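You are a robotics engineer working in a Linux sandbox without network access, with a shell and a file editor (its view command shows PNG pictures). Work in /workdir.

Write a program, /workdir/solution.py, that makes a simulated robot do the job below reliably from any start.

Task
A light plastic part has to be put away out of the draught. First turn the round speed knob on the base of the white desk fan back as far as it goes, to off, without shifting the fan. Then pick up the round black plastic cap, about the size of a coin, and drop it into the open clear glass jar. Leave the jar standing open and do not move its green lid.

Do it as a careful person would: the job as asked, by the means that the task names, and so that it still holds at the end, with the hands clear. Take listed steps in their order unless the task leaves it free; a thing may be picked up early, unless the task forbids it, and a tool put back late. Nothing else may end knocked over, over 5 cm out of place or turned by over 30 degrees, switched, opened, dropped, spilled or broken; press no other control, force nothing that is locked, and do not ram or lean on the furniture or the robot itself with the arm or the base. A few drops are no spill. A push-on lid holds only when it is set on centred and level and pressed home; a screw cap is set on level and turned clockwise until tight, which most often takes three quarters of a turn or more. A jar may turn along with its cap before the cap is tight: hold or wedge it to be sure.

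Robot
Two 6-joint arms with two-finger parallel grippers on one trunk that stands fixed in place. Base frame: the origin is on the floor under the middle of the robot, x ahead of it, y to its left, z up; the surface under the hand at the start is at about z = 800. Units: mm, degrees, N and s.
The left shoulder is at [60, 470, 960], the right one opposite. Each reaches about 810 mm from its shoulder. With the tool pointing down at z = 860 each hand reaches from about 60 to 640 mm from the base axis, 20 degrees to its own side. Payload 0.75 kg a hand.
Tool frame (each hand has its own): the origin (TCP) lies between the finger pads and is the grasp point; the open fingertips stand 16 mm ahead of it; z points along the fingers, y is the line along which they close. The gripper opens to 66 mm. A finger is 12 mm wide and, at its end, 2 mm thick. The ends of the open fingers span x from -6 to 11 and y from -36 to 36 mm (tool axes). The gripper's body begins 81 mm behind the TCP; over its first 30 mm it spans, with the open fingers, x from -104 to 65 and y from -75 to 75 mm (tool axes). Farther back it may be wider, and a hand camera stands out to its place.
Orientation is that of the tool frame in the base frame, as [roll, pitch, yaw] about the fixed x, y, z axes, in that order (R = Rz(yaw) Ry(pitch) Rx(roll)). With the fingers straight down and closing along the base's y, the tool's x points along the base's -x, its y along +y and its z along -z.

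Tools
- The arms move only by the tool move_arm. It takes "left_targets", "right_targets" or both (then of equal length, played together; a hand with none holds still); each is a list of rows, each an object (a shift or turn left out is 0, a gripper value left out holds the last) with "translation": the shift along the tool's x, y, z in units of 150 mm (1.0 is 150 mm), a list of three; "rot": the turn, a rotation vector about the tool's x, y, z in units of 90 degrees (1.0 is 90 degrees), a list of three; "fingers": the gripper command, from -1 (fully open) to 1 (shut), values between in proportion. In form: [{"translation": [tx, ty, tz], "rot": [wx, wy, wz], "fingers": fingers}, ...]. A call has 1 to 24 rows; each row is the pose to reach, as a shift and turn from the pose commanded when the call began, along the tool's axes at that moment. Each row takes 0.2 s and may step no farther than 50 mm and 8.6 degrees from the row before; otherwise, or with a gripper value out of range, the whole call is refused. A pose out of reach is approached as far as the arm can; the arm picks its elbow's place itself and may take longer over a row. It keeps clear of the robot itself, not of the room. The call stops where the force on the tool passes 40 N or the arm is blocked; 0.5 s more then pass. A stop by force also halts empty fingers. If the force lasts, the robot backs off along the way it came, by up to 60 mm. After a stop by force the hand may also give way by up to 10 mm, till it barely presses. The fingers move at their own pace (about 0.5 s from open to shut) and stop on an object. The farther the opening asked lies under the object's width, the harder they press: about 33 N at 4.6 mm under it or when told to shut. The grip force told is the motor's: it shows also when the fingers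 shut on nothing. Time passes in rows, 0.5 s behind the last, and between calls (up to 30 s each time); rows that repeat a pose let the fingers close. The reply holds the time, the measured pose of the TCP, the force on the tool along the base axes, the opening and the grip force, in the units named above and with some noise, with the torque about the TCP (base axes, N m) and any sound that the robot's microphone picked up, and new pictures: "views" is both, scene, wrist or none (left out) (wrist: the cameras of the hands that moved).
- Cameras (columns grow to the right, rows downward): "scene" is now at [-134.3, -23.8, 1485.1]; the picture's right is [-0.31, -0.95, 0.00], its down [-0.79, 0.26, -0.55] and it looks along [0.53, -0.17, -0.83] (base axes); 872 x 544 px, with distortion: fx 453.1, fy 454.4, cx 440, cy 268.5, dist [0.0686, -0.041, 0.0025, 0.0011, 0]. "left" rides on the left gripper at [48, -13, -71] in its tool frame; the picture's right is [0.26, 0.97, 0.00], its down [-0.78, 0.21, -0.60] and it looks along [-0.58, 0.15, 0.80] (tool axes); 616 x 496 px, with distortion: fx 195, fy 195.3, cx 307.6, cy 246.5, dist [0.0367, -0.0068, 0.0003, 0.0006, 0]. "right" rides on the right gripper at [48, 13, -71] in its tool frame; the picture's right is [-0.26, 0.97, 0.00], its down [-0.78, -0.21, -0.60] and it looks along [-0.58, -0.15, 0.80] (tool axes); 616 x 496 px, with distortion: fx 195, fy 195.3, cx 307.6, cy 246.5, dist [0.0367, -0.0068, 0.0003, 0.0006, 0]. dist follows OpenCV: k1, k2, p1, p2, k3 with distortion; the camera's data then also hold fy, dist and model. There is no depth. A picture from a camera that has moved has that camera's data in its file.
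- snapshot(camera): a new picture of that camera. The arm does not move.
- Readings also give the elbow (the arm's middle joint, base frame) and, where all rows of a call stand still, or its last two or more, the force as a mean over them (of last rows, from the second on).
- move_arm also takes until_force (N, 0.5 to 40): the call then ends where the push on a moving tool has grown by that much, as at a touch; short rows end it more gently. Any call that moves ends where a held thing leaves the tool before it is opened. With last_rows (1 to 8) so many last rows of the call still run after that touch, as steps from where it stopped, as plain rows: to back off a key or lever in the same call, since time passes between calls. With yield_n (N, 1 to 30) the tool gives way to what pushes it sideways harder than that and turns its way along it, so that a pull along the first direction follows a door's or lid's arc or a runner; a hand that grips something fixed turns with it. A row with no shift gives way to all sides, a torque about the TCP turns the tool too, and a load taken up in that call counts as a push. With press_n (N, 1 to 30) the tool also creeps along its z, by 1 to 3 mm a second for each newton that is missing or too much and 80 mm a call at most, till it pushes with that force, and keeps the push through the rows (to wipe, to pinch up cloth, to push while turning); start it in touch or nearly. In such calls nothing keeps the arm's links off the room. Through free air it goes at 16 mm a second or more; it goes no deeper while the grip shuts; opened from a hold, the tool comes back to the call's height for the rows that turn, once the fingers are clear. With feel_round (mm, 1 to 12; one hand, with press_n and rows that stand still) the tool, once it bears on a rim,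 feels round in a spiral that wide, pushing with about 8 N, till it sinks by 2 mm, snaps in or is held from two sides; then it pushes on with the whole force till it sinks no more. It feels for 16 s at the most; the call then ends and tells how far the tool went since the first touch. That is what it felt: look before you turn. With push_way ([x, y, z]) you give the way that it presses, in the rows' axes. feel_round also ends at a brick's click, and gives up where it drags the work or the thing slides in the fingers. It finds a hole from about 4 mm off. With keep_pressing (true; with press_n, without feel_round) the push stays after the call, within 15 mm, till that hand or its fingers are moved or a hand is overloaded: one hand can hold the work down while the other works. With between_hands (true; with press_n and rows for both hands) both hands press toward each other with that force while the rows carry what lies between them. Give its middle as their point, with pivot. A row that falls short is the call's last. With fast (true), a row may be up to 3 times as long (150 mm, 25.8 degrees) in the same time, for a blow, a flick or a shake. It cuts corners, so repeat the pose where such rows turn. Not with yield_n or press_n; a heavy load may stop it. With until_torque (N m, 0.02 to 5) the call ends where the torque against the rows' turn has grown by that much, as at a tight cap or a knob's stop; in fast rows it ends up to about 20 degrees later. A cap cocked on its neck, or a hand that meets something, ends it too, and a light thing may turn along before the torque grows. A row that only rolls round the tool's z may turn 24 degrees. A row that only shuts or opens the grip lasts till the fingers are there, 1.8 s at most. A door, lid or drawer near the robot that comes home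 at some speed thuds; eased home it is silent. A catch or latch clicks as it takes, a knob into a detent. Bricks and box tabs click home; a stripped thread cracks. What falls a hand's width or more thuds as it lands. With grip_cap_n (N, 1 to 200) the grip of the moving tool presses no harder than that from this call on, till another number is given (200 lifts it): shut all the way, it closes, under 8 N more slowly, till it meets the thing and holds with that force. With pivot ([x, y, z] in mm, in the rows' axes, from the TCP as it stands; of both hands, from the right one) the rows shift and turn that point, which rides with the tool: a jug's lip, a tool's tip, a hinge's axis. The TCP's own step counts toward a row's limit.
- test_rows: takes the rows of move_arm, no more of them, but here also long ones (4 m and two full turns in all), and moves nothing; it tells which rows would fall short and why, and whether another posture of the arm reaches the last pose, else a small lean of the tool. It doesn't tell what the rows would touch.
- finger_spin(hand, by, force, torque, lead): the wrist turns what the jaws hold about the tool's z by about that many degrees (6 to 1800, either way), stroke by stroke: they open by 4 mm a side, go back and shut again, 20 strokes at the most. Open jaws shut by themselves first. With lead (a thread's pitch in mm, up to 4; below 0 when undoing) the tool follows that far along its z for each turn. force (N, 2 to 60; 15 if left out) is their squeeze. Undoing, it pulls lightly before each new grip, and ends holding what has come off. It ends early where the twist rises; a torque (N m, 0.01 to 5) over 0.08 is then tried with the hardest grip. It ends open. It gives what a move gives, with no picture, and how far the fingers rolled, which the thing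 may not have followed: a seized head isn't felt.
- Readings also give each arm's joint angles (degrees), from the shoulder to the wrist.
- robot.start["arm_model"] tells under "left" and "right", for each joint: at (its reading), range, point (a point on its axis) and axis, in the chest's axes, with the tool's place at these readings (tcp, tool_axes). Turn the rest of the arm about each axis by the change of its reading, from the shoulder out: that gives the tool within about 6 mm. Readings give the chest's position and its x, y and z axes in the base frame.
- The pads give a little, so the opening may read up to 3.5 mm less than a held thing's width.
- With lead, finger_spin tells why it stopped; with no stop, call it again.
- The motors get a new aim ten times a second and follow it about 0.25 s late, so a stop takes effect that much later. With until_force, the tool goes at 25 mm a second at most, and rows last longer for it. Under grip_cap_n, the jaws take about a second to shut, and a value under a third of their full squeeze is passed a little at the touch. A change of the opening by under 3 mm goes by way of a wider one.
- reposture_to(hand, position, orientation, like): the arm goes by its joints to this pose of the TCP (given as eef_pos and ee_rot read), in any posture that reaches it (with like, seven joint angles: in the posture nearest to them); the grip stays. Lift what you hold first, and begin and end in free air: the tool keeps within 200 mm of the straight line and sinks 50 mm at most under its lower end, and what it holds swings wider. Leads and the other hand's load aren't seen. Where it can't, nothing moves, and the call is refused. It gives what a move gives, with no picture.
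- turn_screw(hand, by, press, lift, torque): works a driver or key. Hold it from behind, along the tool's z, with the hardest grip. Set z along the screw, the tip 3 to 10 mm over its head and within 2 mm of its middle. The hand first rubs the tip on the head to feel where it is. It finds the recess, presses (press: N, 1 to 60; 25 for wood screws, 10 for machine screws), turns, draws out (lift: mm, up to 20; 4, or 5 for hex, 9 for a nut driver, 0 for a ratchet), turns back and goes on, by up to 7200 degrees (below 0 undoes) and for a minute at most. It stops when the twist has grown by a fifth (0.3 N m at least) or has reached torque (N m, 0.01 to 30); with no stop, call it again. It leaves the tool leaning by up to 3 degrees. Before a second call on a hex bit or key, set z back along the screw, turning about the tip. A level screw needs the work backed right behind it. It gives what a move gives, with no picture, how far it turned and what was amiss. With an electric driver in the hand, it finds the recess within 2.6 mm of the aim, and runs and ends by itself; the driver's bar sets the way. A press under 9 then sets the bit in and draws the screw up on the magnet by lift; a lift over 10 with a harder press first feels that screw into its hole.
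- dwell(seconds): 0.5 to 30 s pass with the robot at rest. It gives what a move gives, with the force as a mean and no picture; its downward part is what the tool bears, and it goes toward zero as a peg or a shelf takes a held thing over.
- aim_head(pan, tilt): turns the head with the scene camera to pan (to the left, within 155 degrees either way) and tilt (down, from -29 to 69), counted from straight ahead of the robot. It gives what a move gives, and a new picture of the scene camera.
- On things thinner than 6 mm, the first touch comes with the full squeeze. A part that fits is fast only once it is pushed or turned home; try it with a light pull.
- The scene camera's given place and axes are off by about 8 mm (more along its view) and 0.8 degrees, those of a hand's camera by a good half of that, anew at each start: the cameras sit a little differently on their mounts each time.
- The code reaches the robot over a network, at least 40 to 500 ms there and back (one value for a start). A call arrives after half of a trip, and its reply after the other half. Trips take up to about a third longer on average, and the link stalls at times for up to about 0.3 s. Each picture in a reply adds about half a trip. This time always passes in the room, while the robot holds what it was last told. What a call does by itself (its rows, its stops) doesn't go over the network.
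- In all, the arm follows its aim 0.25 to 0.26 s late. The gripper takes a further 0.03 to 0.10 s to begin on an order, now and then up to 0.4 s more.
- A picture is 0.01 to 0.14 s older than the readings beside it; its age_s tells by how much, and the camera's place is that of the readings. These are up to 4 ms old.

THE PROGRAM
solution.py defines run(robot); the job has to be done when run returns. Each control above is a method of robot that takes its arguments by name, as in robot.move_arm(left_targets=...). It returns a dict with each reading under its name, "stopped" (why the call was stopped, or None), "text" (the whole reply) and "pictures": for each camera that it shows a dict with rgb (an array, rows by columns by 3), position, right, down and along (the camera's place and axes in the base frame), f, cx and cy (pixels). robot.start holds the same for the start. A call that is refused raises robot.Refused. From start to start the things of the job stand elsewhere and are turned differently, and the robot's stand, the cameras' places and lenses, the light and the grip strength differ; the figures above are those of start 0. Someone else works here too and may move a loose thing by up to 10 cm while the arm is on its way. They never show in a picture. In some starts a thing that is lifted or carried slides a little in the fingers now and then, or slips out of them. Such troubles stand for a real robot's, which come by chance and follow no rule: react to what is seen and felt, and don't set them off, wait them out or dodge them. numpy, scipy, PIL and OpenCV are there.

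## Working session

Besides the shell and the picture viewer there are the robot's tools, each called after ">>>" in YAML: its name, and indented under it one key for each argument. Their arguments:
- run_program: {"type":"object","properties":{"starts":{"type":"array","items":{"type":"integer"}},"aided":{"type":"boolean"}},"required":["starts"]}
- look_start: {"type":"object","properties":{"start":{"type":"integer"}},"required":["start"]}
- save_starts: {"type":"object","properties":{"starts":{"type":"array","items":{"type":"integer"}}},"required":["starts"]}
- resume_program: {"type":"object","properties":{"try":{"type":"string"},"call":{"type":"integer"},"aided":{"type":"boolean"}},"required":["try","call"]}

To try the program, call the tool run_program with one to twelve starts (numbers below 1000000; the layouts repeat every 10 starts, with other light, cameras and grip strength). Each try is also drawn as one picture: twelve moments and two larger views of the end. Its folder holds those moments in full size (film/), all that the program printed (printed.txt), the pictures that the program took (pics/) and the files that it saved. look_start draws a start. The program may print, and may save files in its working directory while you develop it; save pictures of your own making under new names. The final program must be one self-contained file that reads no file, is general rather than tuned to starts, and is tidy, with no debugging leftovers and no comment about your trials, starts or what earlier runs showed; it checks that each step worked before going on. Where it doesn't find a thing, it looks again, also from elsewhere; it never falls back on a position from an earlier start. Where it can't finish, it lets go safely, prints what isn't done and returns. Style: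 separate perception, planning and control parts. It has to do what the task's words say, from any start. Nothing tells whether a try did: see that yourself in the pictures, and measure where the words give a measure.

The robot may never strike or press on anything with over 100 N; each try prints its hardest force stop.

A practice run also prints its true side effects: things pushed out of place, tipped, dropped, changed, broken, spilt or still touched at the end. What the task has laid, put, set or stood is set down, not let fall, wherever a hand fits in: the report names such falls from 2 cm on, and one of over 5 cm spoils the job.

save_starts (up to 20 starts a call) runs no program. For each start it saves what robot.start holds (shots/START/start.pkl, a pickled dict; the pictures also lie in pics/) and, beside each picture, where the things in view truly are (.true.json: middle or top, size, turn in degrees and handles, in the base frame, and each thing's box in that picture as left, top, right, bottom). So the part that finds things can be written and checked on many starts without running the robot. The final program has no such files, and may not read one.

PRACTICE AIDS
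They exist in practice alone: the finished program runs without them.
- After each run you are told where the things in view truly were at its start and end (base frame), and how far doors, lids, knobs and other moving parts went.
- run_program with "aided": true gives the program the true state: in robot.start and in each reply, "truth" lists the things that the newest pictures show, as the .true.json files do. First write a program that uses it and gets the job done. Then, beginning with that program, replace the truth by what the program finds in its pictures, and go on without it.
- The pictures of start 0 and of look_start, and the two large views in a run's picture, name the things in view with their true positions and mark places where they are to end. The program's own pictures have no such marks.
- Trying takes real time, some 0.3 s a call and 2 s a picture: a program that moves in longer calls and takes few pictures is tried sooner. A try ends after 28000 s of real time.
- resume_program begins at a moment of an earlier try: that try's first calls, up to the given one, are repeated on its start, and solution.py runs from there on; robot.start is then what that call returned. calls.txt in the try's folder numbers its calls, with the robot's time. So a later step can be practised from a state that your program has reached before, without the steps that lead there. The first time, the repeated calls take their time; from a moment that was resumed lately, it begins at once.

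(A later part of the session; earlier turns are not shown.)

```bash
    def _command(self, pose):
        axes = self.twist.T @ tool_axes(pose)
        return pose[:3] - self.offset - axes @ TIP, axes

    def move(self, poses, step=30.0, tolerance=None, opening=None):
        """Go through the poses, and with `tolerance` see that the last is truly reached."""
        self.arm.follow([self._command(pose) for pose in poses], step, opening)
        if tolerance:
            self.arm.trim(poses[-1][:3] - self.offset, tolerance)


class Job:
    """The steps of the task, each checked before the next."""

    KNOB_GRIP, CAP_GRIP = 7.0, 20.0     # N; the fingers slip on the knob before the fan turns
    OVERRUN = 10.0                      # how far the fingers go on past the knob's stop

    def __init__(self, robot):
        self.robot = robot
        self.left, self.arm = Arm(robot, "left"), Arm(robot, "right")
        self.hand = self.world = None
        self.to_do = ["the fan is not turned off", "the cap is not in the jar"]

    def run(self):
        self.clear_the_view()
        self.survey()
        self.persist(self.switch_fan_off, 3)
        self.to_do.pop(0)
        self.persist(self.put_cap_away, 6)
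        self.to_do.pop(0)
        self.withdraw()

    def persist(self, step, attempts):
        for left in reversed(range(attempts)):
            try:
                return step()
            except (Blocked, NotDone) as trouble:
                if not left:
                    raise
                print(f"Trying again: {trouble}.")

    # ---- getting about ----------------------------------------------------------------

    def clear_the_view(self):
        """Draw both hands back, above the tall things, to their own sides."""
        upright = tool_axes(make_pose(np.zeros(3), 0, 0))
        place = self.left.reading()[0]
        if place[1] < 400:
            self.left.follow([(np.array([240, place[1] + 30, 1150]), upright),
                              (np.array([240, 470, 1170]), upright)], 40)
        place = self.arm.reading()[0]
        self.arm.follow([(np.array([210, place[1], min(place[2], 1150)]), upright),
                         (np.array([200, -400, 1100]), upright)], 32, FULL_OPENING)

    def survey(self):
        """Map the bench, find the fan and the jar, and measure the hand's own errors."""
        for pan, tilt in ((-10, 52), (-30, 48), (15, 48), (-10, 35)):
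            self.robot.aim_head(pan=pan, tilt=tilt)
            scene = View(self.robot.snapshot(camera="scene")["pictures"]["scene"])
            fan = find_fan(scene)
            if fan is not None:
                break
        else:
            raise NotDone("the fan is not to be seen")
        self.hand = GuidedHand(self.arm, BenchMap(scene))
        self.world = World(fan, find_jar(scene), find_clutter(scene))
        for pose in viewpoints(self.world):
            self.travel(pose, guided=False)
            self.hand.look(calibrate=True)
            if self.hand.located:
                break
        else:
            raise NotDone("the hand camera does not recognise the bench")
        self.world = World(find_fan(scene) or fan, find_jar(scene), find_clutter(scene))
        self.world.arm_offset = self.hand.offset

    def note_jar(self, view):
        jar = find_jar(view)
        if jar is not None:
            self.world.jar = jar
        return jar

    def look(self, calibrate=False):
        view = self.hand.look(calibrate)
        self.world.arm_offset = self.hand.offset
        self.note_jar(view)
        return view

    def look_from_head(self):
        view = View(self.robot.snapshot(camera="scene")["pictures"]["scene"])
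        view.place, view.axes = self.hand.bench.scene.place, self.hand.bench.scene.axes
        self.note_jar(view)
        return view

    def travel(self, goal, guided=True, tolerance=None):
        """Go to a pose round the obstacles; the tighter the way, the more often look."""
        opening = self.arm.opening
        path = plan_path(self.world, self.hand.pose(), goal, opening)
        poses = np.vstack([np.linspace(a, b, int(pose_distance(a, b) / 22) + 2)[1:]
                           for a, b in zip(path, path[1:])])
        while len(poses):
            room = self.world.clearance(poses, opening)
            drift = 0.08 * pose_distance(poses, self.hand.pose())
            unsure = np.flatnonzero(drift > np.maximum(room - 6, 3)) if guided else []
            count = max(unsure[0], 1) if len(unsure) else len(poses)
            leg, poses = poses[:count], poses[count:]
            self.hand.move(leg, 30 if room[:count].min() > 20 else 12,
                           3.0 if len(poses) else tolerance)
            if len(poses):
                jar = self.world.jar
                self.look()
                if jar is not None and level_distance(jar, self.world.jar) > 10:
                    return self.travel(goal, guided, tolerance)

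    def withdraw(self):
        """Bring the hand up and clear of everything."""
        poses = viewpoints(self.world)
        self.travel(poses[np.argmin(pose_distance(poses, self.hand.pose()))])

    # ---- the fan ----------------------------------------------------------------------

    def read_knob(self, reach=8.0, calibrate=False):
        """Look at the knob, note its place and tell how far it is from off."""
        fan = self.world.fan
        for wider in (1, 2):
            found = measure_knob(self.look(calibrate), fan.knob, reach * wider)
            if found:
                fan.knob = found[0]
                return fan.angle_to_off(found[1])
        raise NotDone("the fan's knob is not to be seen")

    def centre_on_knob(self, yaw, lean):
        for _ in range(4):
            self.hand.move([knob_pose(self.world.fan, yaw, lean)], 10, tolerance=0.7)
            angle = self.read_knob()
            tip, axes = self.hand.frame()
            miss = np.abs((knob_pose(self.world.fan, yaw, lean)[:3] - tip) @ axes)
            if np.all(miss < [1.8, 1.0, 1.8]):
                break
        if miss.max() > 4:
            raise NotDone("the fingers do not come to lie round the knob")
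        return angle

    def swing_round_knob(self, yaw, to_yaw, lean):
        yaws = np.linspace(yaw, to_yaw, int(abs(to_yaw - yaw) / 4) + 2)[1:]
        self.hand.move(knob_pose(self.world.fan, yaws, lean), 20)

    def switch_fan_off(self):
        """Turn the knob anticlockwise in short strokes till it stays behind at its stop."""
        self.arm.set_fingers(KNOB_OPENING)
        fan = self.world.fan
        yaw, stroke, lean = plan_strokes(self.world)
        self.travel(knob_pose(fan, yaw + stroke / 2, lean, back=22))
        self.read_knob(reach=15, calibrate=True)
        yaw, stroke, lean = plan_strokes(self.world)
        self.travel(knob_pose(fan, yaw, lean, back=4), guided=False)
        for _ in range(int(130 / stroke) + 3):
            before = self.centre_on_knob(yaw, lean)
            turn = min(stroke, max(before, 0) + self.OVERRUN)
            self.arm.set_fingers(0, grip_cap_n=self.KNOB_GRIP)
            gripped = 25 < self.arm.opening < 36
            if gripped:
                self.swing_round_knob(yaw, yaw + turn, lean)
            self.arm.set_fingers(KNOB_OPENING)
            if not gripped:
                raise NotDone("the fingers did not shut on the knob")
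            after = self.read_knob()
            if after < 6 and turn - (before - after) > self.OVERRUN / 2:
                return
            self.swing_round_knob(yaw + turn, yaw, lean)
        raise NotDone("the knob does not go to its stop")

    # ---- the cap ----------------------------------------------------------------------

    def spot_cap(self, view):
        return find_cap(view, self.world)

    def search_cap(self):
        for pose in viewpoints(self.world):
            self.travel(pose)
            cap = self.spot_cap(self.look(calibrate=True))
            if cap is None:
                cap = self.spot_cap(self.look_from_head())
            if cap is not None:
                return cap
        raise NotDone("the cap is not to be seen")

    def pick_cap(self, cap):
        """Come down on the cap by stages, looking at each; tell where it lies in the fingers."""
        heights = (100.0, 35.0, 10.0, 0.0)
        self.arm.set_fingers(CAP_OPENING)
        pose = choose_pose(self.world, grasp_pose(cap, *orientations_at(cap)), CAP_OPENING,
                           (0, 30, 60, 100), self.hand.pose())
        for height in heights + (0.0, 0.0):
            goal = raised(grasp_pose(cap, *pose[3:]), height)
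            if height == heights[0]:
                self.travel(goal)
            else:
                self.hand.move([goal], 12, tolerance=1.0 if height < 20 else None)
            expected, cap = cap, self.spot_cap(self.look())
            if cap is None or level_distance(cap, expected) > 15:
                raise NotDone("the cap is not where it was seen")
            tip, axes = self.hand.frame()
            if np.all(np.abs(grasp_pose(cap, *pose[3:])[:3] - tip) < 1.6):
                break
        self.arm.set_fingers(0, grip_cap_n=self.CAP_GRIP)
        tip, axes = self.hand.frame()
        self.hand.move([raised(self.hand.pose(), 30)], 12)
        self.check_hold()
        return (at_height(cap, CAP_HEIGHT / 2) - tip) @ axes * [1, 0, 1]

    def check_hold(self):
        if not 5 < self.arm.opening < 23:
            self.arm.set_fingers(CAP_OPENING)
            raise NotDone("the cap is not in the fingers")

    def drop_cap(self, held):
        self.look_from_head()
        jar = self.world.jar
        pose = choose_pose(self.world, release_pose(jar, held, *orientations_at(jar)),
                           self.arm.opening, (8, 40), self.hand.pose())
        self.travel(raised(pose, 35))
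        for height in (10.0, 0.0, None):
            expected, jar = jar, self.note_jar(self.look())
            self.check_hold()
            if jar is None or level_distance(jar, expected) > 15:
                raise NotDone("the jar is not where it was seen")
            if height is not None:
                self.hand.move([raised(release_pose(jar, held, *pose[3:]), height)], 12, 1.5)
        self.arm.set_fingers(30)
        self.hand.move([raised(self.hand.pose(), 35)], 15)

    def put_cap_away(self):
        self.drop_cap(self.pick_cap(self.search_cap()))
        self.arm.set_fingers(FULL_OPENING)
        self.look()


def run(robot):
    job = Job(robot)
    try:
        job.run()
    except (NotDone, Blocked, robot.Refused) as trouble:
        print(f"Not done, because {trouble}: {' and '.join(job.to_do)}.")
    else:
        print("Done: the fan is off and the cap lies in the jar.")
E
cat p1.py p2.py p3.py > sol.py; cat > t10.py <<'E'
import sol,time,pickle
from sol import *
from common import start,truth,save,mont
np.set_printoptions(suppress=True,precision=1,linewidth=200)
L=pickle.load(open('../runs/004_start0/log.pkl','rb'))
sc=View(L[5]['pictures']['scene']);B=BenchMap(sc)
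class A:
    side='right';reading=Arm.reading;opening=Arm.opening
    def picture(s): return s.reply['pictures']['right']
a=A();h=GuidedHand(a,B);a.reply=L[8];t=time.time();v=h.look(True);print(time.time()-t,h.mount+TIP,h.offset,turn_vector(h.twist))
fan=find_fan(sc);print(fan,find_jar(sc),find_jar(v));ims=[]
for i in (10,12,15,23,31,41,49,59,67):
    a.reply=L[i];t=time.time();v=h.look(i==15);t1=time.time();k=measure_knob(v,fan.knob,15)
    print(i,h.offset,turn_vector(h.twist),k and (k[0],round(fan.angle_to_off(k[1]),1)),[(t['centre'],t['now']) for t in L[i]['truth'] if 'dial' in t['name']],round(t1-t,1),round(time.time()-t1,1))
    if i in(15,31,49,67):
        c=v.project(k[0]);M=np.array([[5,0,225-5*c[0]],[0,5,250-5*c[1]]]);o=cv2.warpAffine(v.rgb,M,(450,450),flags=2).clip(0,255).astype(np.uint8)
        for p in silhouette(v,knob_parts(*k))[0]: cv2.circle(o,tuple((p*5+M[:,2]).round().astype(int)),1,(255,0,0),-1)
        for r in (0,6,13): cv2.circle(o,tuple((v.project(at_height(k[0],KNOB_FIN[3])+r*direction(k[1]))*5+M[:,2]).round().astype(int)),2,(255,0,0),-1)
        ims.append(o)
save('/tmp/m.png',mont(ims,4))
E
python3 t10.py
```

```text
1.227039098739624 [ 47.8   9.2 -69.7] [5. 1. 2.] [-0.9  1.4  1.1]
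Fan(knob=array([ 478.1, -257. ,  848. ]), heading=96.80905017961341) [295.9   4.  873.5] [297.4   3.6 873.5]
10 [ 4.9 -1.1  1. ] [-1.   2.  -0.1] (array([ 484.6, -257.6,  848. ]), 83.8) [([480.0, -260.0, 847.0], 80.0)] 0.8 0.4
12 [ 4.8 -1.5  1.4] [-1.1  2.  -0.7] (array([ 484.4, -257. ,  848. ]), 77.3) [([480.0, -260.0, 847.0], 80.0)] 0.5 0.4
15 [ 4.7 -1.7  1.2] [-1.   2.  -0.7] (array([ 484.2, -256.8,  848. ]), 78.8) [([480.0, -260.0, 847.0], 80.0)] 1.1 0.5
23 [ 4.3 -1.2  1.3] [-0.7  2.2 -0.6] (array([ 484.1, -258.6,  848. ]), 83.3) [([480.0, -260.0, 847.0], 80.0)] 0.5 0.4
31 [ 6.8 -4.   1.4] [-1.8  1.3 -0.8] (array([ 480.9, -258.9,  848. ]), 49.3) [([476.0, -260.0, 847.0], 44.5)] 0.5 0.4
41 [ 4.4 -1.4  1.3] [-0.7  2.2 -0.6] (array([ 479.9, -256.9,  848. ]), 39.8) [([476.0, -260.0, 847.0], 44.5)] 0.5 0.4
49 [ 6.8 -4.   1.4] [-1.8  1.2 -0.8] (array([ 478. , -257.5,  848. ]), 8.8) [([474.0, -260.0, 847.0], 18.1)] 0.5 0.4
59 [ 4.6 -1.6  1.4] [-0.8  2.1 -0.6] (array([ 477.6, -257.3,  848. ]), 14.3) [([474.0, -260.0, 847.0], 18.1)] 0.5 0.4
67 [ 6.7 -4.   1.2] [-1.8  1.2 -0.8] None [([474.0, -260.0, 847.0], 0.0)] 0.5 0.4Traceback (most recent call last):
  File "/workdir/dev/t10.py", line 16, in <module>
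    c=v.project(k[0]);M=np.array([[5,0,225-5*c[0]],[0,5,250-5*c[1]]]);o=cv2.warpAffine(v.rgb,M,(450,450),flags=2).clip(0,255).astype(np.uint8)
                ~^^^
TypeError: 'NoneType' object is not subscriptable
```

View /tmp/m.png

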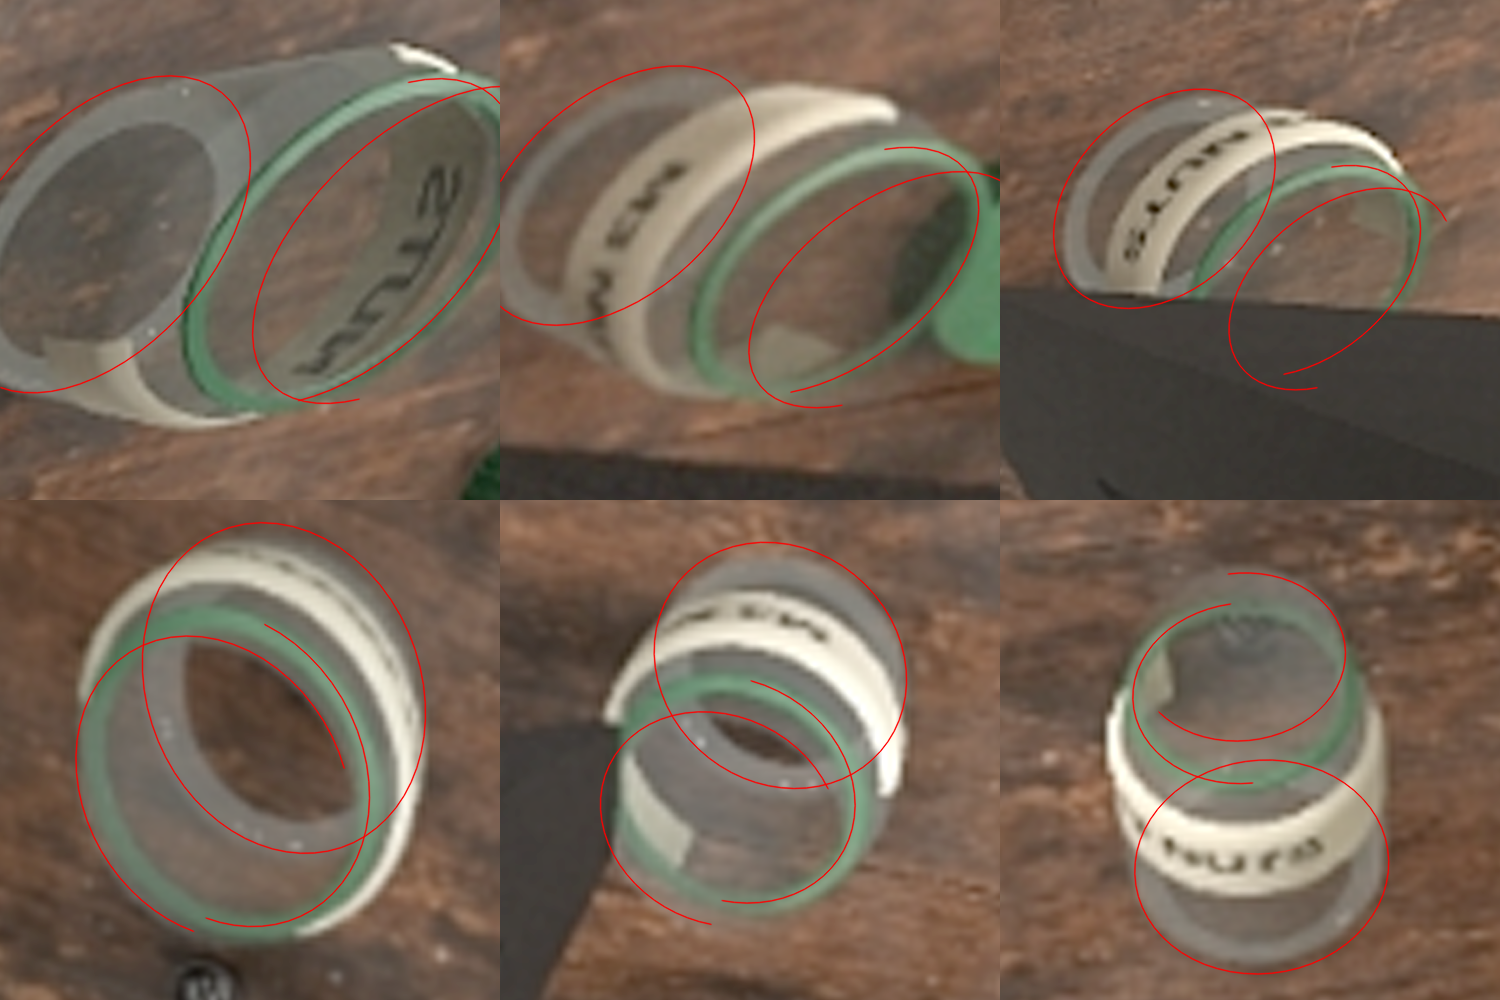

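```bash
cd /workdir/dev && ls -la && wc -l p1.py p2.py p3.py && cat p1.py
```

```text
total 160476
drwxr-xr-x 2 agent agent      4096 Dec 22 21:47 .
drwxr-xr-x 7 agent agent      4096 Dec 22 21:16 ..
-rw-r--r-- 1 agent agent 164150512 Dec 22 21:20 bench.pkl
-rw-r--r-- 1 agent agent       791 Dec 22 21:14 common.py
-rw-r--r-- 1 agent agent       822 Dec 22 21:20 draw.py
-rw-r--r-- 1 agent agent       757 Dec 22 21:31 fan0.py
-rw-r--r-- 1 agent agent      2645 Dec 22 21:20 geo.py
-rw-r--r-- 1 agent agent     19274 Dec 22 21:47 p1.py
-rw-r--r-- 1 agent agent     12156 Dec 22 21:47 p2.py
-rw-r--r-- 1 agent agent     15119 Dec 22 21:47 p3.py
-rw-r--r-- 1 agent agent      1900 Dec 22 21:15 probe_head.py
-rw-r--r-- 1 agent agent      4432 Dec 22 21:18 reg.py
-rw-r--r-- 1 agent agent     46549 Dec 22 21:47 sol.py
-rw-r--r-- 1 agent agent       850 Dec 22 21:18 t1.py
-rw-r--r-- 1 agent agent      1383 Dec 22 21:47 t10.py
-rw-r--r-- 1 agent agent      1647 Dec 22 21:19 t2.py
-rw-r--r-- 1 agent agent       653 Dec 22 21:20 t3.py
-rw-r--r-- 1 agent agent      1041 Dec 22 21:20 t4.py
-rw-r--r-- 1 agent agent       855 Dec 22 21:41 t5.py
-rw-r--r-- 1 agent agent      1357 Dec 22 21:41 t6.py
-rw-r--r-- 1 agent agent       829 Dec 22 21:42 t7.py
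-rw-r--r-- 1 agent agent       591 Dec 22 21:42 t8.py
-rw-r--r-- 1 agent agent      1971 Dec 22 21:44 t9.py
  433 p1.py
  245 p2.py
  351 p3.py
 1029 total
"""Turn the desk fan off at its knob, then drop the black cap into the glass jar.

The arm's readings are some millimetres and degrees off, so the hand is steered by sight:
every picture of the hand camera is matched against the wood grain of the bench, and the
camera's place on the hand is measured from the outline of the fingers.  Units: mm, degrees.
"""
from dataclasses import dataclass

import cv2
import numpy as np
from scipy import ndimage
from scipy.optimize import least_squares
from scipy.spatial.transform import Rotation

# ======================================================================================
# Sizes of the things and of the robot
# ======================================================================================

TABLE_Z = 800.0
BENCH_AREA = (150, 760, -560, 360)      # x from, x to, y from, y to

FAN_BASE_RADIUS = 105.0
KNOB_OFFSET = 65.0                      # from the middle of the base toward the fan's front
KNOB_RINGS = ((15.5, 37.0), (14.7, 50.0))   # radius, height over the bench
KNOB_FIN = (15.0, 4.0, 50.0, 62.0)      # half length, half width, foot and top over the bench
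KNOB_HEIGHT = 48.0

JAR_RADIUS, JAR_HEIGHT = 32.0, 88.0
JAR_RING_RADIUS, JAR_RING_HEIGHT = 26.3, 73.5   # the green ring under the thread
CAP_RADIUS, CAP_HEIGHT = 9.0, 10.0

TIP = np.array([3.0, 0.0, 16.0])        # the point between the fingertips, in tool axes
HAND_CAMERA = np.array([48.0, 13.0, -71.0])
FULL_OPENING = 66.0
SHOULDER = np.array([60.0, -470.0, 960.0])
UPPER_ARM, FOREARM, HAND_LENGTH = 305.9, 300.0, 199.7
UP = np.array([0.0, 0.0, 1.0])


class NotDone(Exception):
    """A step of the job cannot be finished."""


def wrap(angle):
    return (angle + 180.0) % 360.0 - 180.0


def direction(azimuth):
    """Level unit vectors at these azimuths."""
    a = np.radians(azimuth)
    return np.stack([np.cos(a), np.sin(a), np.zeros_like(a)], -1)


def azimuth_of(vector):
    return np.degrees(np.arctan2(vector[..., 1], vector[..., 0]))


def at_height(point, height):
    return np.array([point[0], point[1], TABLE_Z + height])


def circle(centre, radius, height, count=48):
    return at_height(centre, height) + radius * direction(np.arange(count) * 360.0 / count)


def level_distance(a, b):
    return np.linalg.norm(np.asarray(a)[..., :2] - np.asarray(b)[..., :2], axis=-1)


def turn_matrix(rotation_vector):
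    return Rotation.from_rotvec(rotation_vector, degrees=True).as_matrix()


def turn_vector(matrix):
    return Rotation.from_matrix(matrix).as_rotvec(degrees=True)


# ======================================================================================
# Perception
# ======================================================================================

class View:
    """A picture with its camera: `axes` (right, down, along as columns) and `place`."""

    def __init__(self, picture):
        self.rgb = np.asarray(picture["rgb"], np.float32)
        self.focal = np.array([picture["f"], picture.get("fy", picture["f"])], float)
        self.centre = np.array([picture["cx"], picture["cy"]], float)
        self.distortion = np.array(picture.get("dist", np.zeros(5)), float)
        axes = np.column_stack([picture["right"], picture["down"], picture["along"]])
        self.axes = Rotation.from_matrix(axes).as_matrix()
        self.place = np.array(picture["position"], float)
        self.free = np.zeros(self.rgb.shape[:2], np.float32)    # 1 where the room shows
        self.free[2:-2, 2:-2] = 1.0

    def pixels(self, local):
        """Pixels of points given in the camera's own axes."""
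        xy = np.clip(local[..., :2] / np.maximum(local[..., 2:], 1e-3), -50, 50)
        x, y = xy[..., 0], xy[..., 1]
        k1, k2, p1, p2, k3 = self.distortion
        limit = 1.1 * np.sum((self.centre / self.focal) ** 2)
        inside = x * x + y * y < limit
        r2 = np.minimum(x * x + y * y, limit)
        gain = 1 + r2 * (k1 + r2 * (k2 + r2 * k3))
        u = x * gain + inside * (2 * p1 * x * y + p2 * (r2 + 2 * x * x))
        v = y * gain + inside * (p1 * (r2 + 2 * y * y) + 2 * p2 * x * y)
        return np.stack([u, v], -1) * self.focal + self.centre

    def project(self, points):
        return self.pixels((np.asarray(points) - self.place) @ self.axes)

    def flatten(self, image, grid):
        """Resample an image of this view on a grid of points."""
        uv = self.project(grid).astype(np.float32)
        return cv2.remap(image.astype(np.float32), uv, None, cv2.INTER_LINEAR,
                         borderMode=cv2.BORDER_REPLICATE)

    def sees(self, points):
        return sample(self.free, self.project(points)) > 0.5


def sample(image, uv):
    return ndimage.map_coordinates(image, [uv[..., 1], uv[..., 0]], order=1, mode="nearest")


def blur(image, sigma):
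    return cv2.GaussianBlur(image.astype(np.float32), (0, 0), sigma)


def level_grid(area, height, step=1.0):
    x, y = np.meshgrid(np.arange(area[0], area[1], step), np.arange(area[2], area[3], step),
                       indexing="ij")
    return np.dstack([x, y, np.full(x.shape, TABLE_Z + height)])


def area_round(point, reach):
    return point[0] - reach, point[0] + reach, point[1] - reach, point[1] + reach


def ring_mean(image, inner, outer, step=1.0, toward=0.0, spread=180.0):
    """Mean of a flattened image over a ring, or a sector of it, round every cell."""
    n = int(outer / step) + 1
    offsets = np.moveaxis(np.mgrid[-n:n + 1, -n:n + 1], 0, -1) * step
    radius = np.linalg.norm(offsets, axis=-1)
    kernel = (radius >= inner) & (radius <= outer)
    kernel &= np.abs(wrap(azimuth_of(offsets) - toward)) <= spread
    return cv2.filter2D(image.astype(np.float32), -1, (kernel / kernel.sum()).astype(np.float32))


def peak(score, grid):
    cell = np.unravel_index(np.argmax(score), score.shape)
    return grid[cell].copy(), float(score[cell])


def best_shift(score_of, dimensions, reach, count=15):
    """The shift within `reach` that scores highest on a lattice, and its score."""
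    ticks = [np.linspace(-reach, reach, count)] * dimensions + [[0.0]] * (3 - dimensions)
    shifts = np.stack(np.meshgrid(*ticks), -1).reshape(-1, 3)
    return peak(score_of(shifts[:, None, :]), shifts)


def hit_table(origin, rays):
    return origin + rays * (TABLE_Z - origin[2]) / rays[:, 2:]


# ---- where a camera is --------------------------------------------------------------

def wood_mask(view):
    red, green, blue = np.moveaxis(blur(view.rgb, 2.0) + 4, -1, 0)
    mask = ((red > 1.22 * blue) & (red > 1.13 * green) & (red < 2.6 * green)).astype(np.uint8)
    mask = cv2.morphologyEx(mask, cv2.MORPH_OPEN, np.ones((5, 5), np.uint8))
    return cv2.morphologyEx(mask, cv2.MORPH_CLOSE, np.ones((11, 11), np.uint8)) * view.free


class BenchMap:
    """The bench's wood grain as the scene camera saw it; other views are located on it."""

    CELL = 2.0
    HALF_PATCH = 12
    FEWEST_MATCHES = 12

    def __init__(self, scene):
        self.scene = scene
        self.fine_grid = level_grid(BENCH_AREA, 0.0, self.CELL / 2)
        self.grid = self._halve(self.fine_grid)
        self.grain = self._grain(scene)[0]

    @staticmethod
    def _halve(image):
        return cv2.resize(image, None, fx=0.5, fy=0.5, interpolation=cv2.INTER_AREA)

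    def _grain(self, view):
        tone = np.log(view.rgb @ [0.5, 0.35, 0.15] + 10)
        flat = self._halve(view.flatten(np.dstack([tone, wood_mask(view)]), self.fine_grid))
        wood = cv2.erode((flat[..., 1] > 0.9).astype(np.float32), np.ones((3, 3), np.uint8))
        fine, coarse = (blur(flat[..., 0] * wood, s) / (blur(wood, s) + 1e-4) for s in (0.8, 5))
        return (fine - coarse) * wood, wood

    def _matches(self, view, search, tolerance):
        """Patches of grain: where the view puts them and where the map has them."""
        grain, wood = self._grain(view)
        half = self.HALF_PATCH
        cover = cv2.blur(wood, (2 * half + 1, 2 * half + 1))
        seen, mapped = [], []
        for i, j in np.argwhere(cover[half:-half:8, half:-half:8] > 0.7) * 8 + half:
            top, left = max(0, i - half - search), max(0, j - half - search)
            window = self.grain[top:i + half + search + 1, left:j + half + search + 1]
            patch = grain[i - half:i + half + 1, j - half:j + half + 1]
            fit = cv2.matchTemplate(window, patch, cv2.TM_CCOEFF_NORMED)
            a, b = np.unravel_index(fit.argmax(), fit.shape)
            if fit[a, b] < 0.4 or a in (0, fit.shape[0] - 1) or b in (0, fit.shape[1] - 1):
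                continue
            rest = [0.5 * (before - after) / min(before - 2 * here + after, -1e-6)
                    for before, here, after in (fit[a - 1:a + 2, b], fit[a, b - 1:b + 2])]
            seen.append(self.grid[i, j])
            mapped.append(self.grid[top + half + a, left + half + b]
                          + self.CELL * np.append(rest, 0))
        seen, mapped = np.reshape(seen, (-1, 3)), np.reshape(mapped, (-1, 3))
        if len(seen) < self.FEWEST_MATCHES:
            return seen, mapped
        agree = cv2.findHomography(seen[:, :2], mapped[:, :2], cv2.RANSAC, tolerance,
                                   maxIters=4000)[1].ravel() > 0
        return seen[agree], mapped[agree]

    def locate(self, view, level_map=False):
        """Correct the view's camera pose, and with `level_map` the map's own tilt too.

        Returns False, with the view as it was, if too little grain is recognised.
        """
        scene, given = self.scene, (view.axes, view.place)
        for search, tolerance in ((30, 5.0), (5, 2.0), (3, 1.2)):
            seen, mapped = self._matches(view, search, tolerance)
            if len(seen) < self.FEWEST_MATCHES:
                view.axes, view.place = given
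                return False
            rays, map_rays = seen - view.place, mapped - scene.place
            weight = 200 / np.maximum(np.linalg.norm(rays, axis=1, keepdims=True), 200)

            def misfit(x):
                here = hit_table(view.place + x[:3], rays @ turn_matrix(x[3:6]).T)
                there = hit_table(scene.place, map_rays @ turn_matrix([*x[6:], 0]).T)
                return np.concatenate([((here - there)[:, :2] * weight).ravel(),
                                       x[:6] * 0.02, x[6:] * (0.3 if level_map else 1e3)])

            x = least_squares(misfit, np.zeros(8), loss="soft_l1").x
            view.place, view.axes = view.place + x[:3], turn_matrix(x[3:6]) @ view.axes
            if level_map:
                scene.axes = turn_matrix([*x[6:], 0]) @ scene.axes
                self.grain = self._grain(scene)[0]
        return True


# ---- the fingers --------------------------------------------------------------------

def finger_corners(opening, side, length):
    """The outline of a finger's end as its camera sees it, from the tip point in tool axes."""
    inner = opening / 2 + 0.75
    corners = np.array([(-4.5 - 0.166 * length, inner, -length),
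                        (-4.5, inner, 0), (4.5, inner, 0), (4.5, inner + 4.2, 0),
                        (4.5 + 0.213 * length, inner + 4.2 + 0.394 * length, -length)])
    return corners * [1, side, 1]


def hide_fingers(view, opening, mount, mount_axes):
    """Mark the fingers in a hand view as not showing the room."""
    for side in (-1, 1):
        corners = view.pixels((finger_corners(opening, side, 30) - mount) @ mount_axes)
        corners[0] += 15 * (corners[0] - corners[1])
        corners[4] += 15 * (corners[4] - corners[3])
        cv2.fillPoly(view.free, [corners.round().astype(np.int32)], 0.0)
    view.free = cv2.erode(view.free, np.ones((5, 5), np.uint8))


def measure_mount(samples, mount_axes):
    """The hand camera's place from the tip point, from (view, opening) pairs."""
    mount = HAND_CAMERA - TIP
    for reach, count, gap in ((15.0, 21, 2.5), (2.0, 9, 1.2), (0.5, 7, 1.2)):
        def contrast(shifts):
            total = 0.0
            for view, opening in samples:
                tone = np.log(blur(view.rgb.max(-1), 0.8 * gap) + 30)
                for side in (-1, 1):
                    corners = finger_corners(opening, side, 30)
                    for k, n in ((0, 15), (1, 9), (3, 15)):
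                        edge = np.linspace(corners[k], corners[k + 1], n)
                        uv = view.pixels((edge - mount - shifts) @ mount_axes)
                        middle = (uv[:, 1:] + uv[:, :-1]) / 2
                        out = np.diff(uv, axis=1)[..., ::-1] * [side, -side]
                        out *= gap / np.linalg.norm(out, axis=-1, keepdims=True)
                        step = sample(tone, middle + out) - sample(tone, middle - out)
                        total = total + np.arcsinh(step / 0.15).sum(-1)
            return total
        mount = mount + best_shift(contrast, 3, reach, count)[0]
    return mount


# ---- outlines of things -------------------------------------------------------------

def silhouette(view, parts):
    """Pixels along the joint outline of convex parts, with their outward normals."""
    hulls = [cv2.convexHull(view.project(part).astype(np.float32))[:, 0] for part in parts]
    points, normals = [], []
    for hull in hulls:
        loop = np.vstack([hull, hull[:1]])
        along = np.append(0, np.cumsum(np.linalg.norm(np.diff(loop, axis=0), axis=1)))
        even = np.column_stack([np.interp(np.linspace(0, along[-1], 61), along, c) for c in loop.T])
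        for a, b in zip(even, even[1:]):
            middle = tuple((a + b) / 2)
            if all(cv2.pointPolygonTest(h, middle, False) < 0 for h in hulls if h is not hull):
                points.append(middle)
                normals.append((b - a)[::-1] * [1, -1] / (np.linalg.norm(b - a) + 1e-9))
    return np.array(points), np.array(normals)


def fit_outline(view, tone, parts, reach):
    """The level shift that lays the parts' outline on steps from low tone inside to high
    tone outside, and the strength of those steps."""
    anchor = np.vstack(parts).mean(0)
    pixel = np.linalg.norm(anchor - view.place) / view.focal[0]
    total = np.zeros(3)
    for span in (reach, reach / 6, reach / 30):
        gap = max(1.2, span / 8 / pixel)
        smooth = blur(tone, 0.6 * gap)
        points, normals = silhouette(view, [part + total for part in parts])

        def contrast(shifts):
            uv = points + view.project(anchor + total + shifts) - view.project(anchor + total)
            step = sample(smooth, uv + gap * normals) - sample(smooth, uv - gap * normals)
            return np.mean(np.arcsinh(step / 0.1) * sample(view.free, uv), -1)

        shift, strength = best_shift(contrast, 2, span, 21)
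        total = total + shift
    return total, strength


# ---- the fan ------------------------------------------------------------------------

@dataclass
class Fan:
    knob: np.ndarray    # on the knob's axis
    heading: float      # the azimuth that it blows toward

    def angle_to_off(self, pointer):
        """How far the knob has to go anticlockwise; the 0 mark lies toward the column."""
        return wrap(self.heading + 180.0 - pointer)


def find_fan(view):
    """The fan is a white disc of the base's size with a grey knob off its middle."""
    whiteness = view.rgb.min(-1) * view.free
    grid = level_grid((150, 900, -750, 500), 6.0, 3.0)
    flat = view.flatten(whiteness, grid)
    white = flat > 0.45 * np.percentile(whiteness, 99)
    base, roundness = peak(ring_mean(white, 80, 99, 3.0) - ring_mean(white, 113, 130, 3.0), grid)
    if roundness < 0.75:
        return None
    whiteness = whiteness / np.median(flat[level_distance(grid, base) < 95])
    rim = np.vstack([circle(base, FAN_BASE_RADIUS, height) for height in (1.0, 10.0)])
    base = base + fit_outline(view, -whiteness, [rim], 12.0)[0]

    grid = level_grid(area_round(base, 120), KNOB_HEIGHT)
    flat = view.flatten(whiteness, grid)
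    plinth = ring_mean(flat, 22, 30)
    likely = (np.abs(level_distance(grid, base) - KNOB_OFFSET) < 12) & (plinth > 0.75)
    knob, contrast = peak((plinth - ring_mean(flat, 0, 17)) * likely, grid)
    return Fan(knob, float(azimuth_of(knob - base))) if contrast > 0.2 else None


def knob_parts(knob, pointer):
    body = np.vstack([circle(knob, radius, height) for radius, height in KNOB_RINGS])
    length, width, foot, top = KNOB_FIN
    fin = [at_height(knob, height) + a * direction(pointer) + b * direction(pointer + 90)
           for a in (-length, length) for b in (-width, width) for height in (foot, top)]
    return [body, np.array(fin)]


def measure_knob(view, knob, reach):
    """The knob's place and the azimuth of its white pointer in a close view, or None."""
    tone = np.log(view.rgb.mean(-1) + 30)
    fits = [fit_outline(view, tone, knob_parts(knob, fin), reach) for fin in range(0, 180, 15)]
    knob = knob + max(fits, key=lambda fit: fit[1])[0]
    angles = np.arange(0.0, 360.0, 0.5)
    for _ in range(2):
        mark = at_height(knob, KNOB_FIN[3]) + np.linspace(6, 13, 8)[:, None, None] * direction(angles)
        left, on, right = (sample(tone, view.project(mark + side * direction(angles + 90)))
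                           for side in (-2.4, 0.0, 2.4))
        stripe = np.mean(on - np.maximum(left, right), 0)
        pointer, clarity = peak(ndimage.gaussian_filter1d(stripe, 4, mode="wrap"), angles)
        shift, strength = fit_outline(view, tone, knob_parts(knob, pointer), 2.0)
        knob = knob + shift
    return (knob, float(pointer)) if strength > 0.7 and clarity > 0.08 else None


# ---- the jar ------------------------------------------------------------------------

def find_jar(view):
    """The jar's place, from the thin green ring round its neck (the lid is a full disc)."""
    red, green, blue = np.moveaxis(blur(view.rgb, 0.6), -1, 0)
    greenness = np.clip((green - (0.7 * red + 0.3 * blue)) / (green + 30), -0.03, 0.2)

    def ring_score(area, step):
        grid = level_grid(area, JAR_RING_HEIGHT, step)
        flat, free = view.flatten(greenness, grid), view.flatten(view.free, grid)
        total, shown = 0.0, 0.0
        for toward in range(0, 360, 30):
            inside, on, outside = (
                ring_mean(flat, JAR_RING_RADIUS + a, JAR_RING_RADIUS + b, step, toward, 15)
                for a, b in ((-9, -5), (-1.6, 1.6), (5, 9)))
            visible = ring_mean(free, JAR_RING_RADIUS - 3, JAR_RING_RADIUS + 3, step, toward, 15)
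            total = total + np.tanh((on - np.maximum(inside, outside)) / 0.08) * visible
            shown = shown + visible
        return peak(total / np.maximum(shown, 8), grid)

    jar, score = ring_score(BENCH_AREA, 1.5)
    return ring_score(area_round(jar, 42), 0.4)[0] if score > 0.3 else None


# ---- the cap ------------------------------------------------------------------------

def find_cap(view, excluded):
    return None


def find_clutter(view):
    """A grid and the distance from each cell to white or green things lying on the bench."""
    step = 3.0
    grid = level_grid(BENCH_AREA, 12.0, step)
    red, green, blue = np.moveaxis(view.flatten(view.rgb, grid), -1, 0)
    solid = (blue > 0.4 * np.percentile(view.rgb[..., 2], 99)) | (green > 1.4 * red + 8)
    solid = ndimage.binary_opening(solid, np.ones((9, 9)))
    return grid, step * ndimage.distance_transform_edt(~solid)
```

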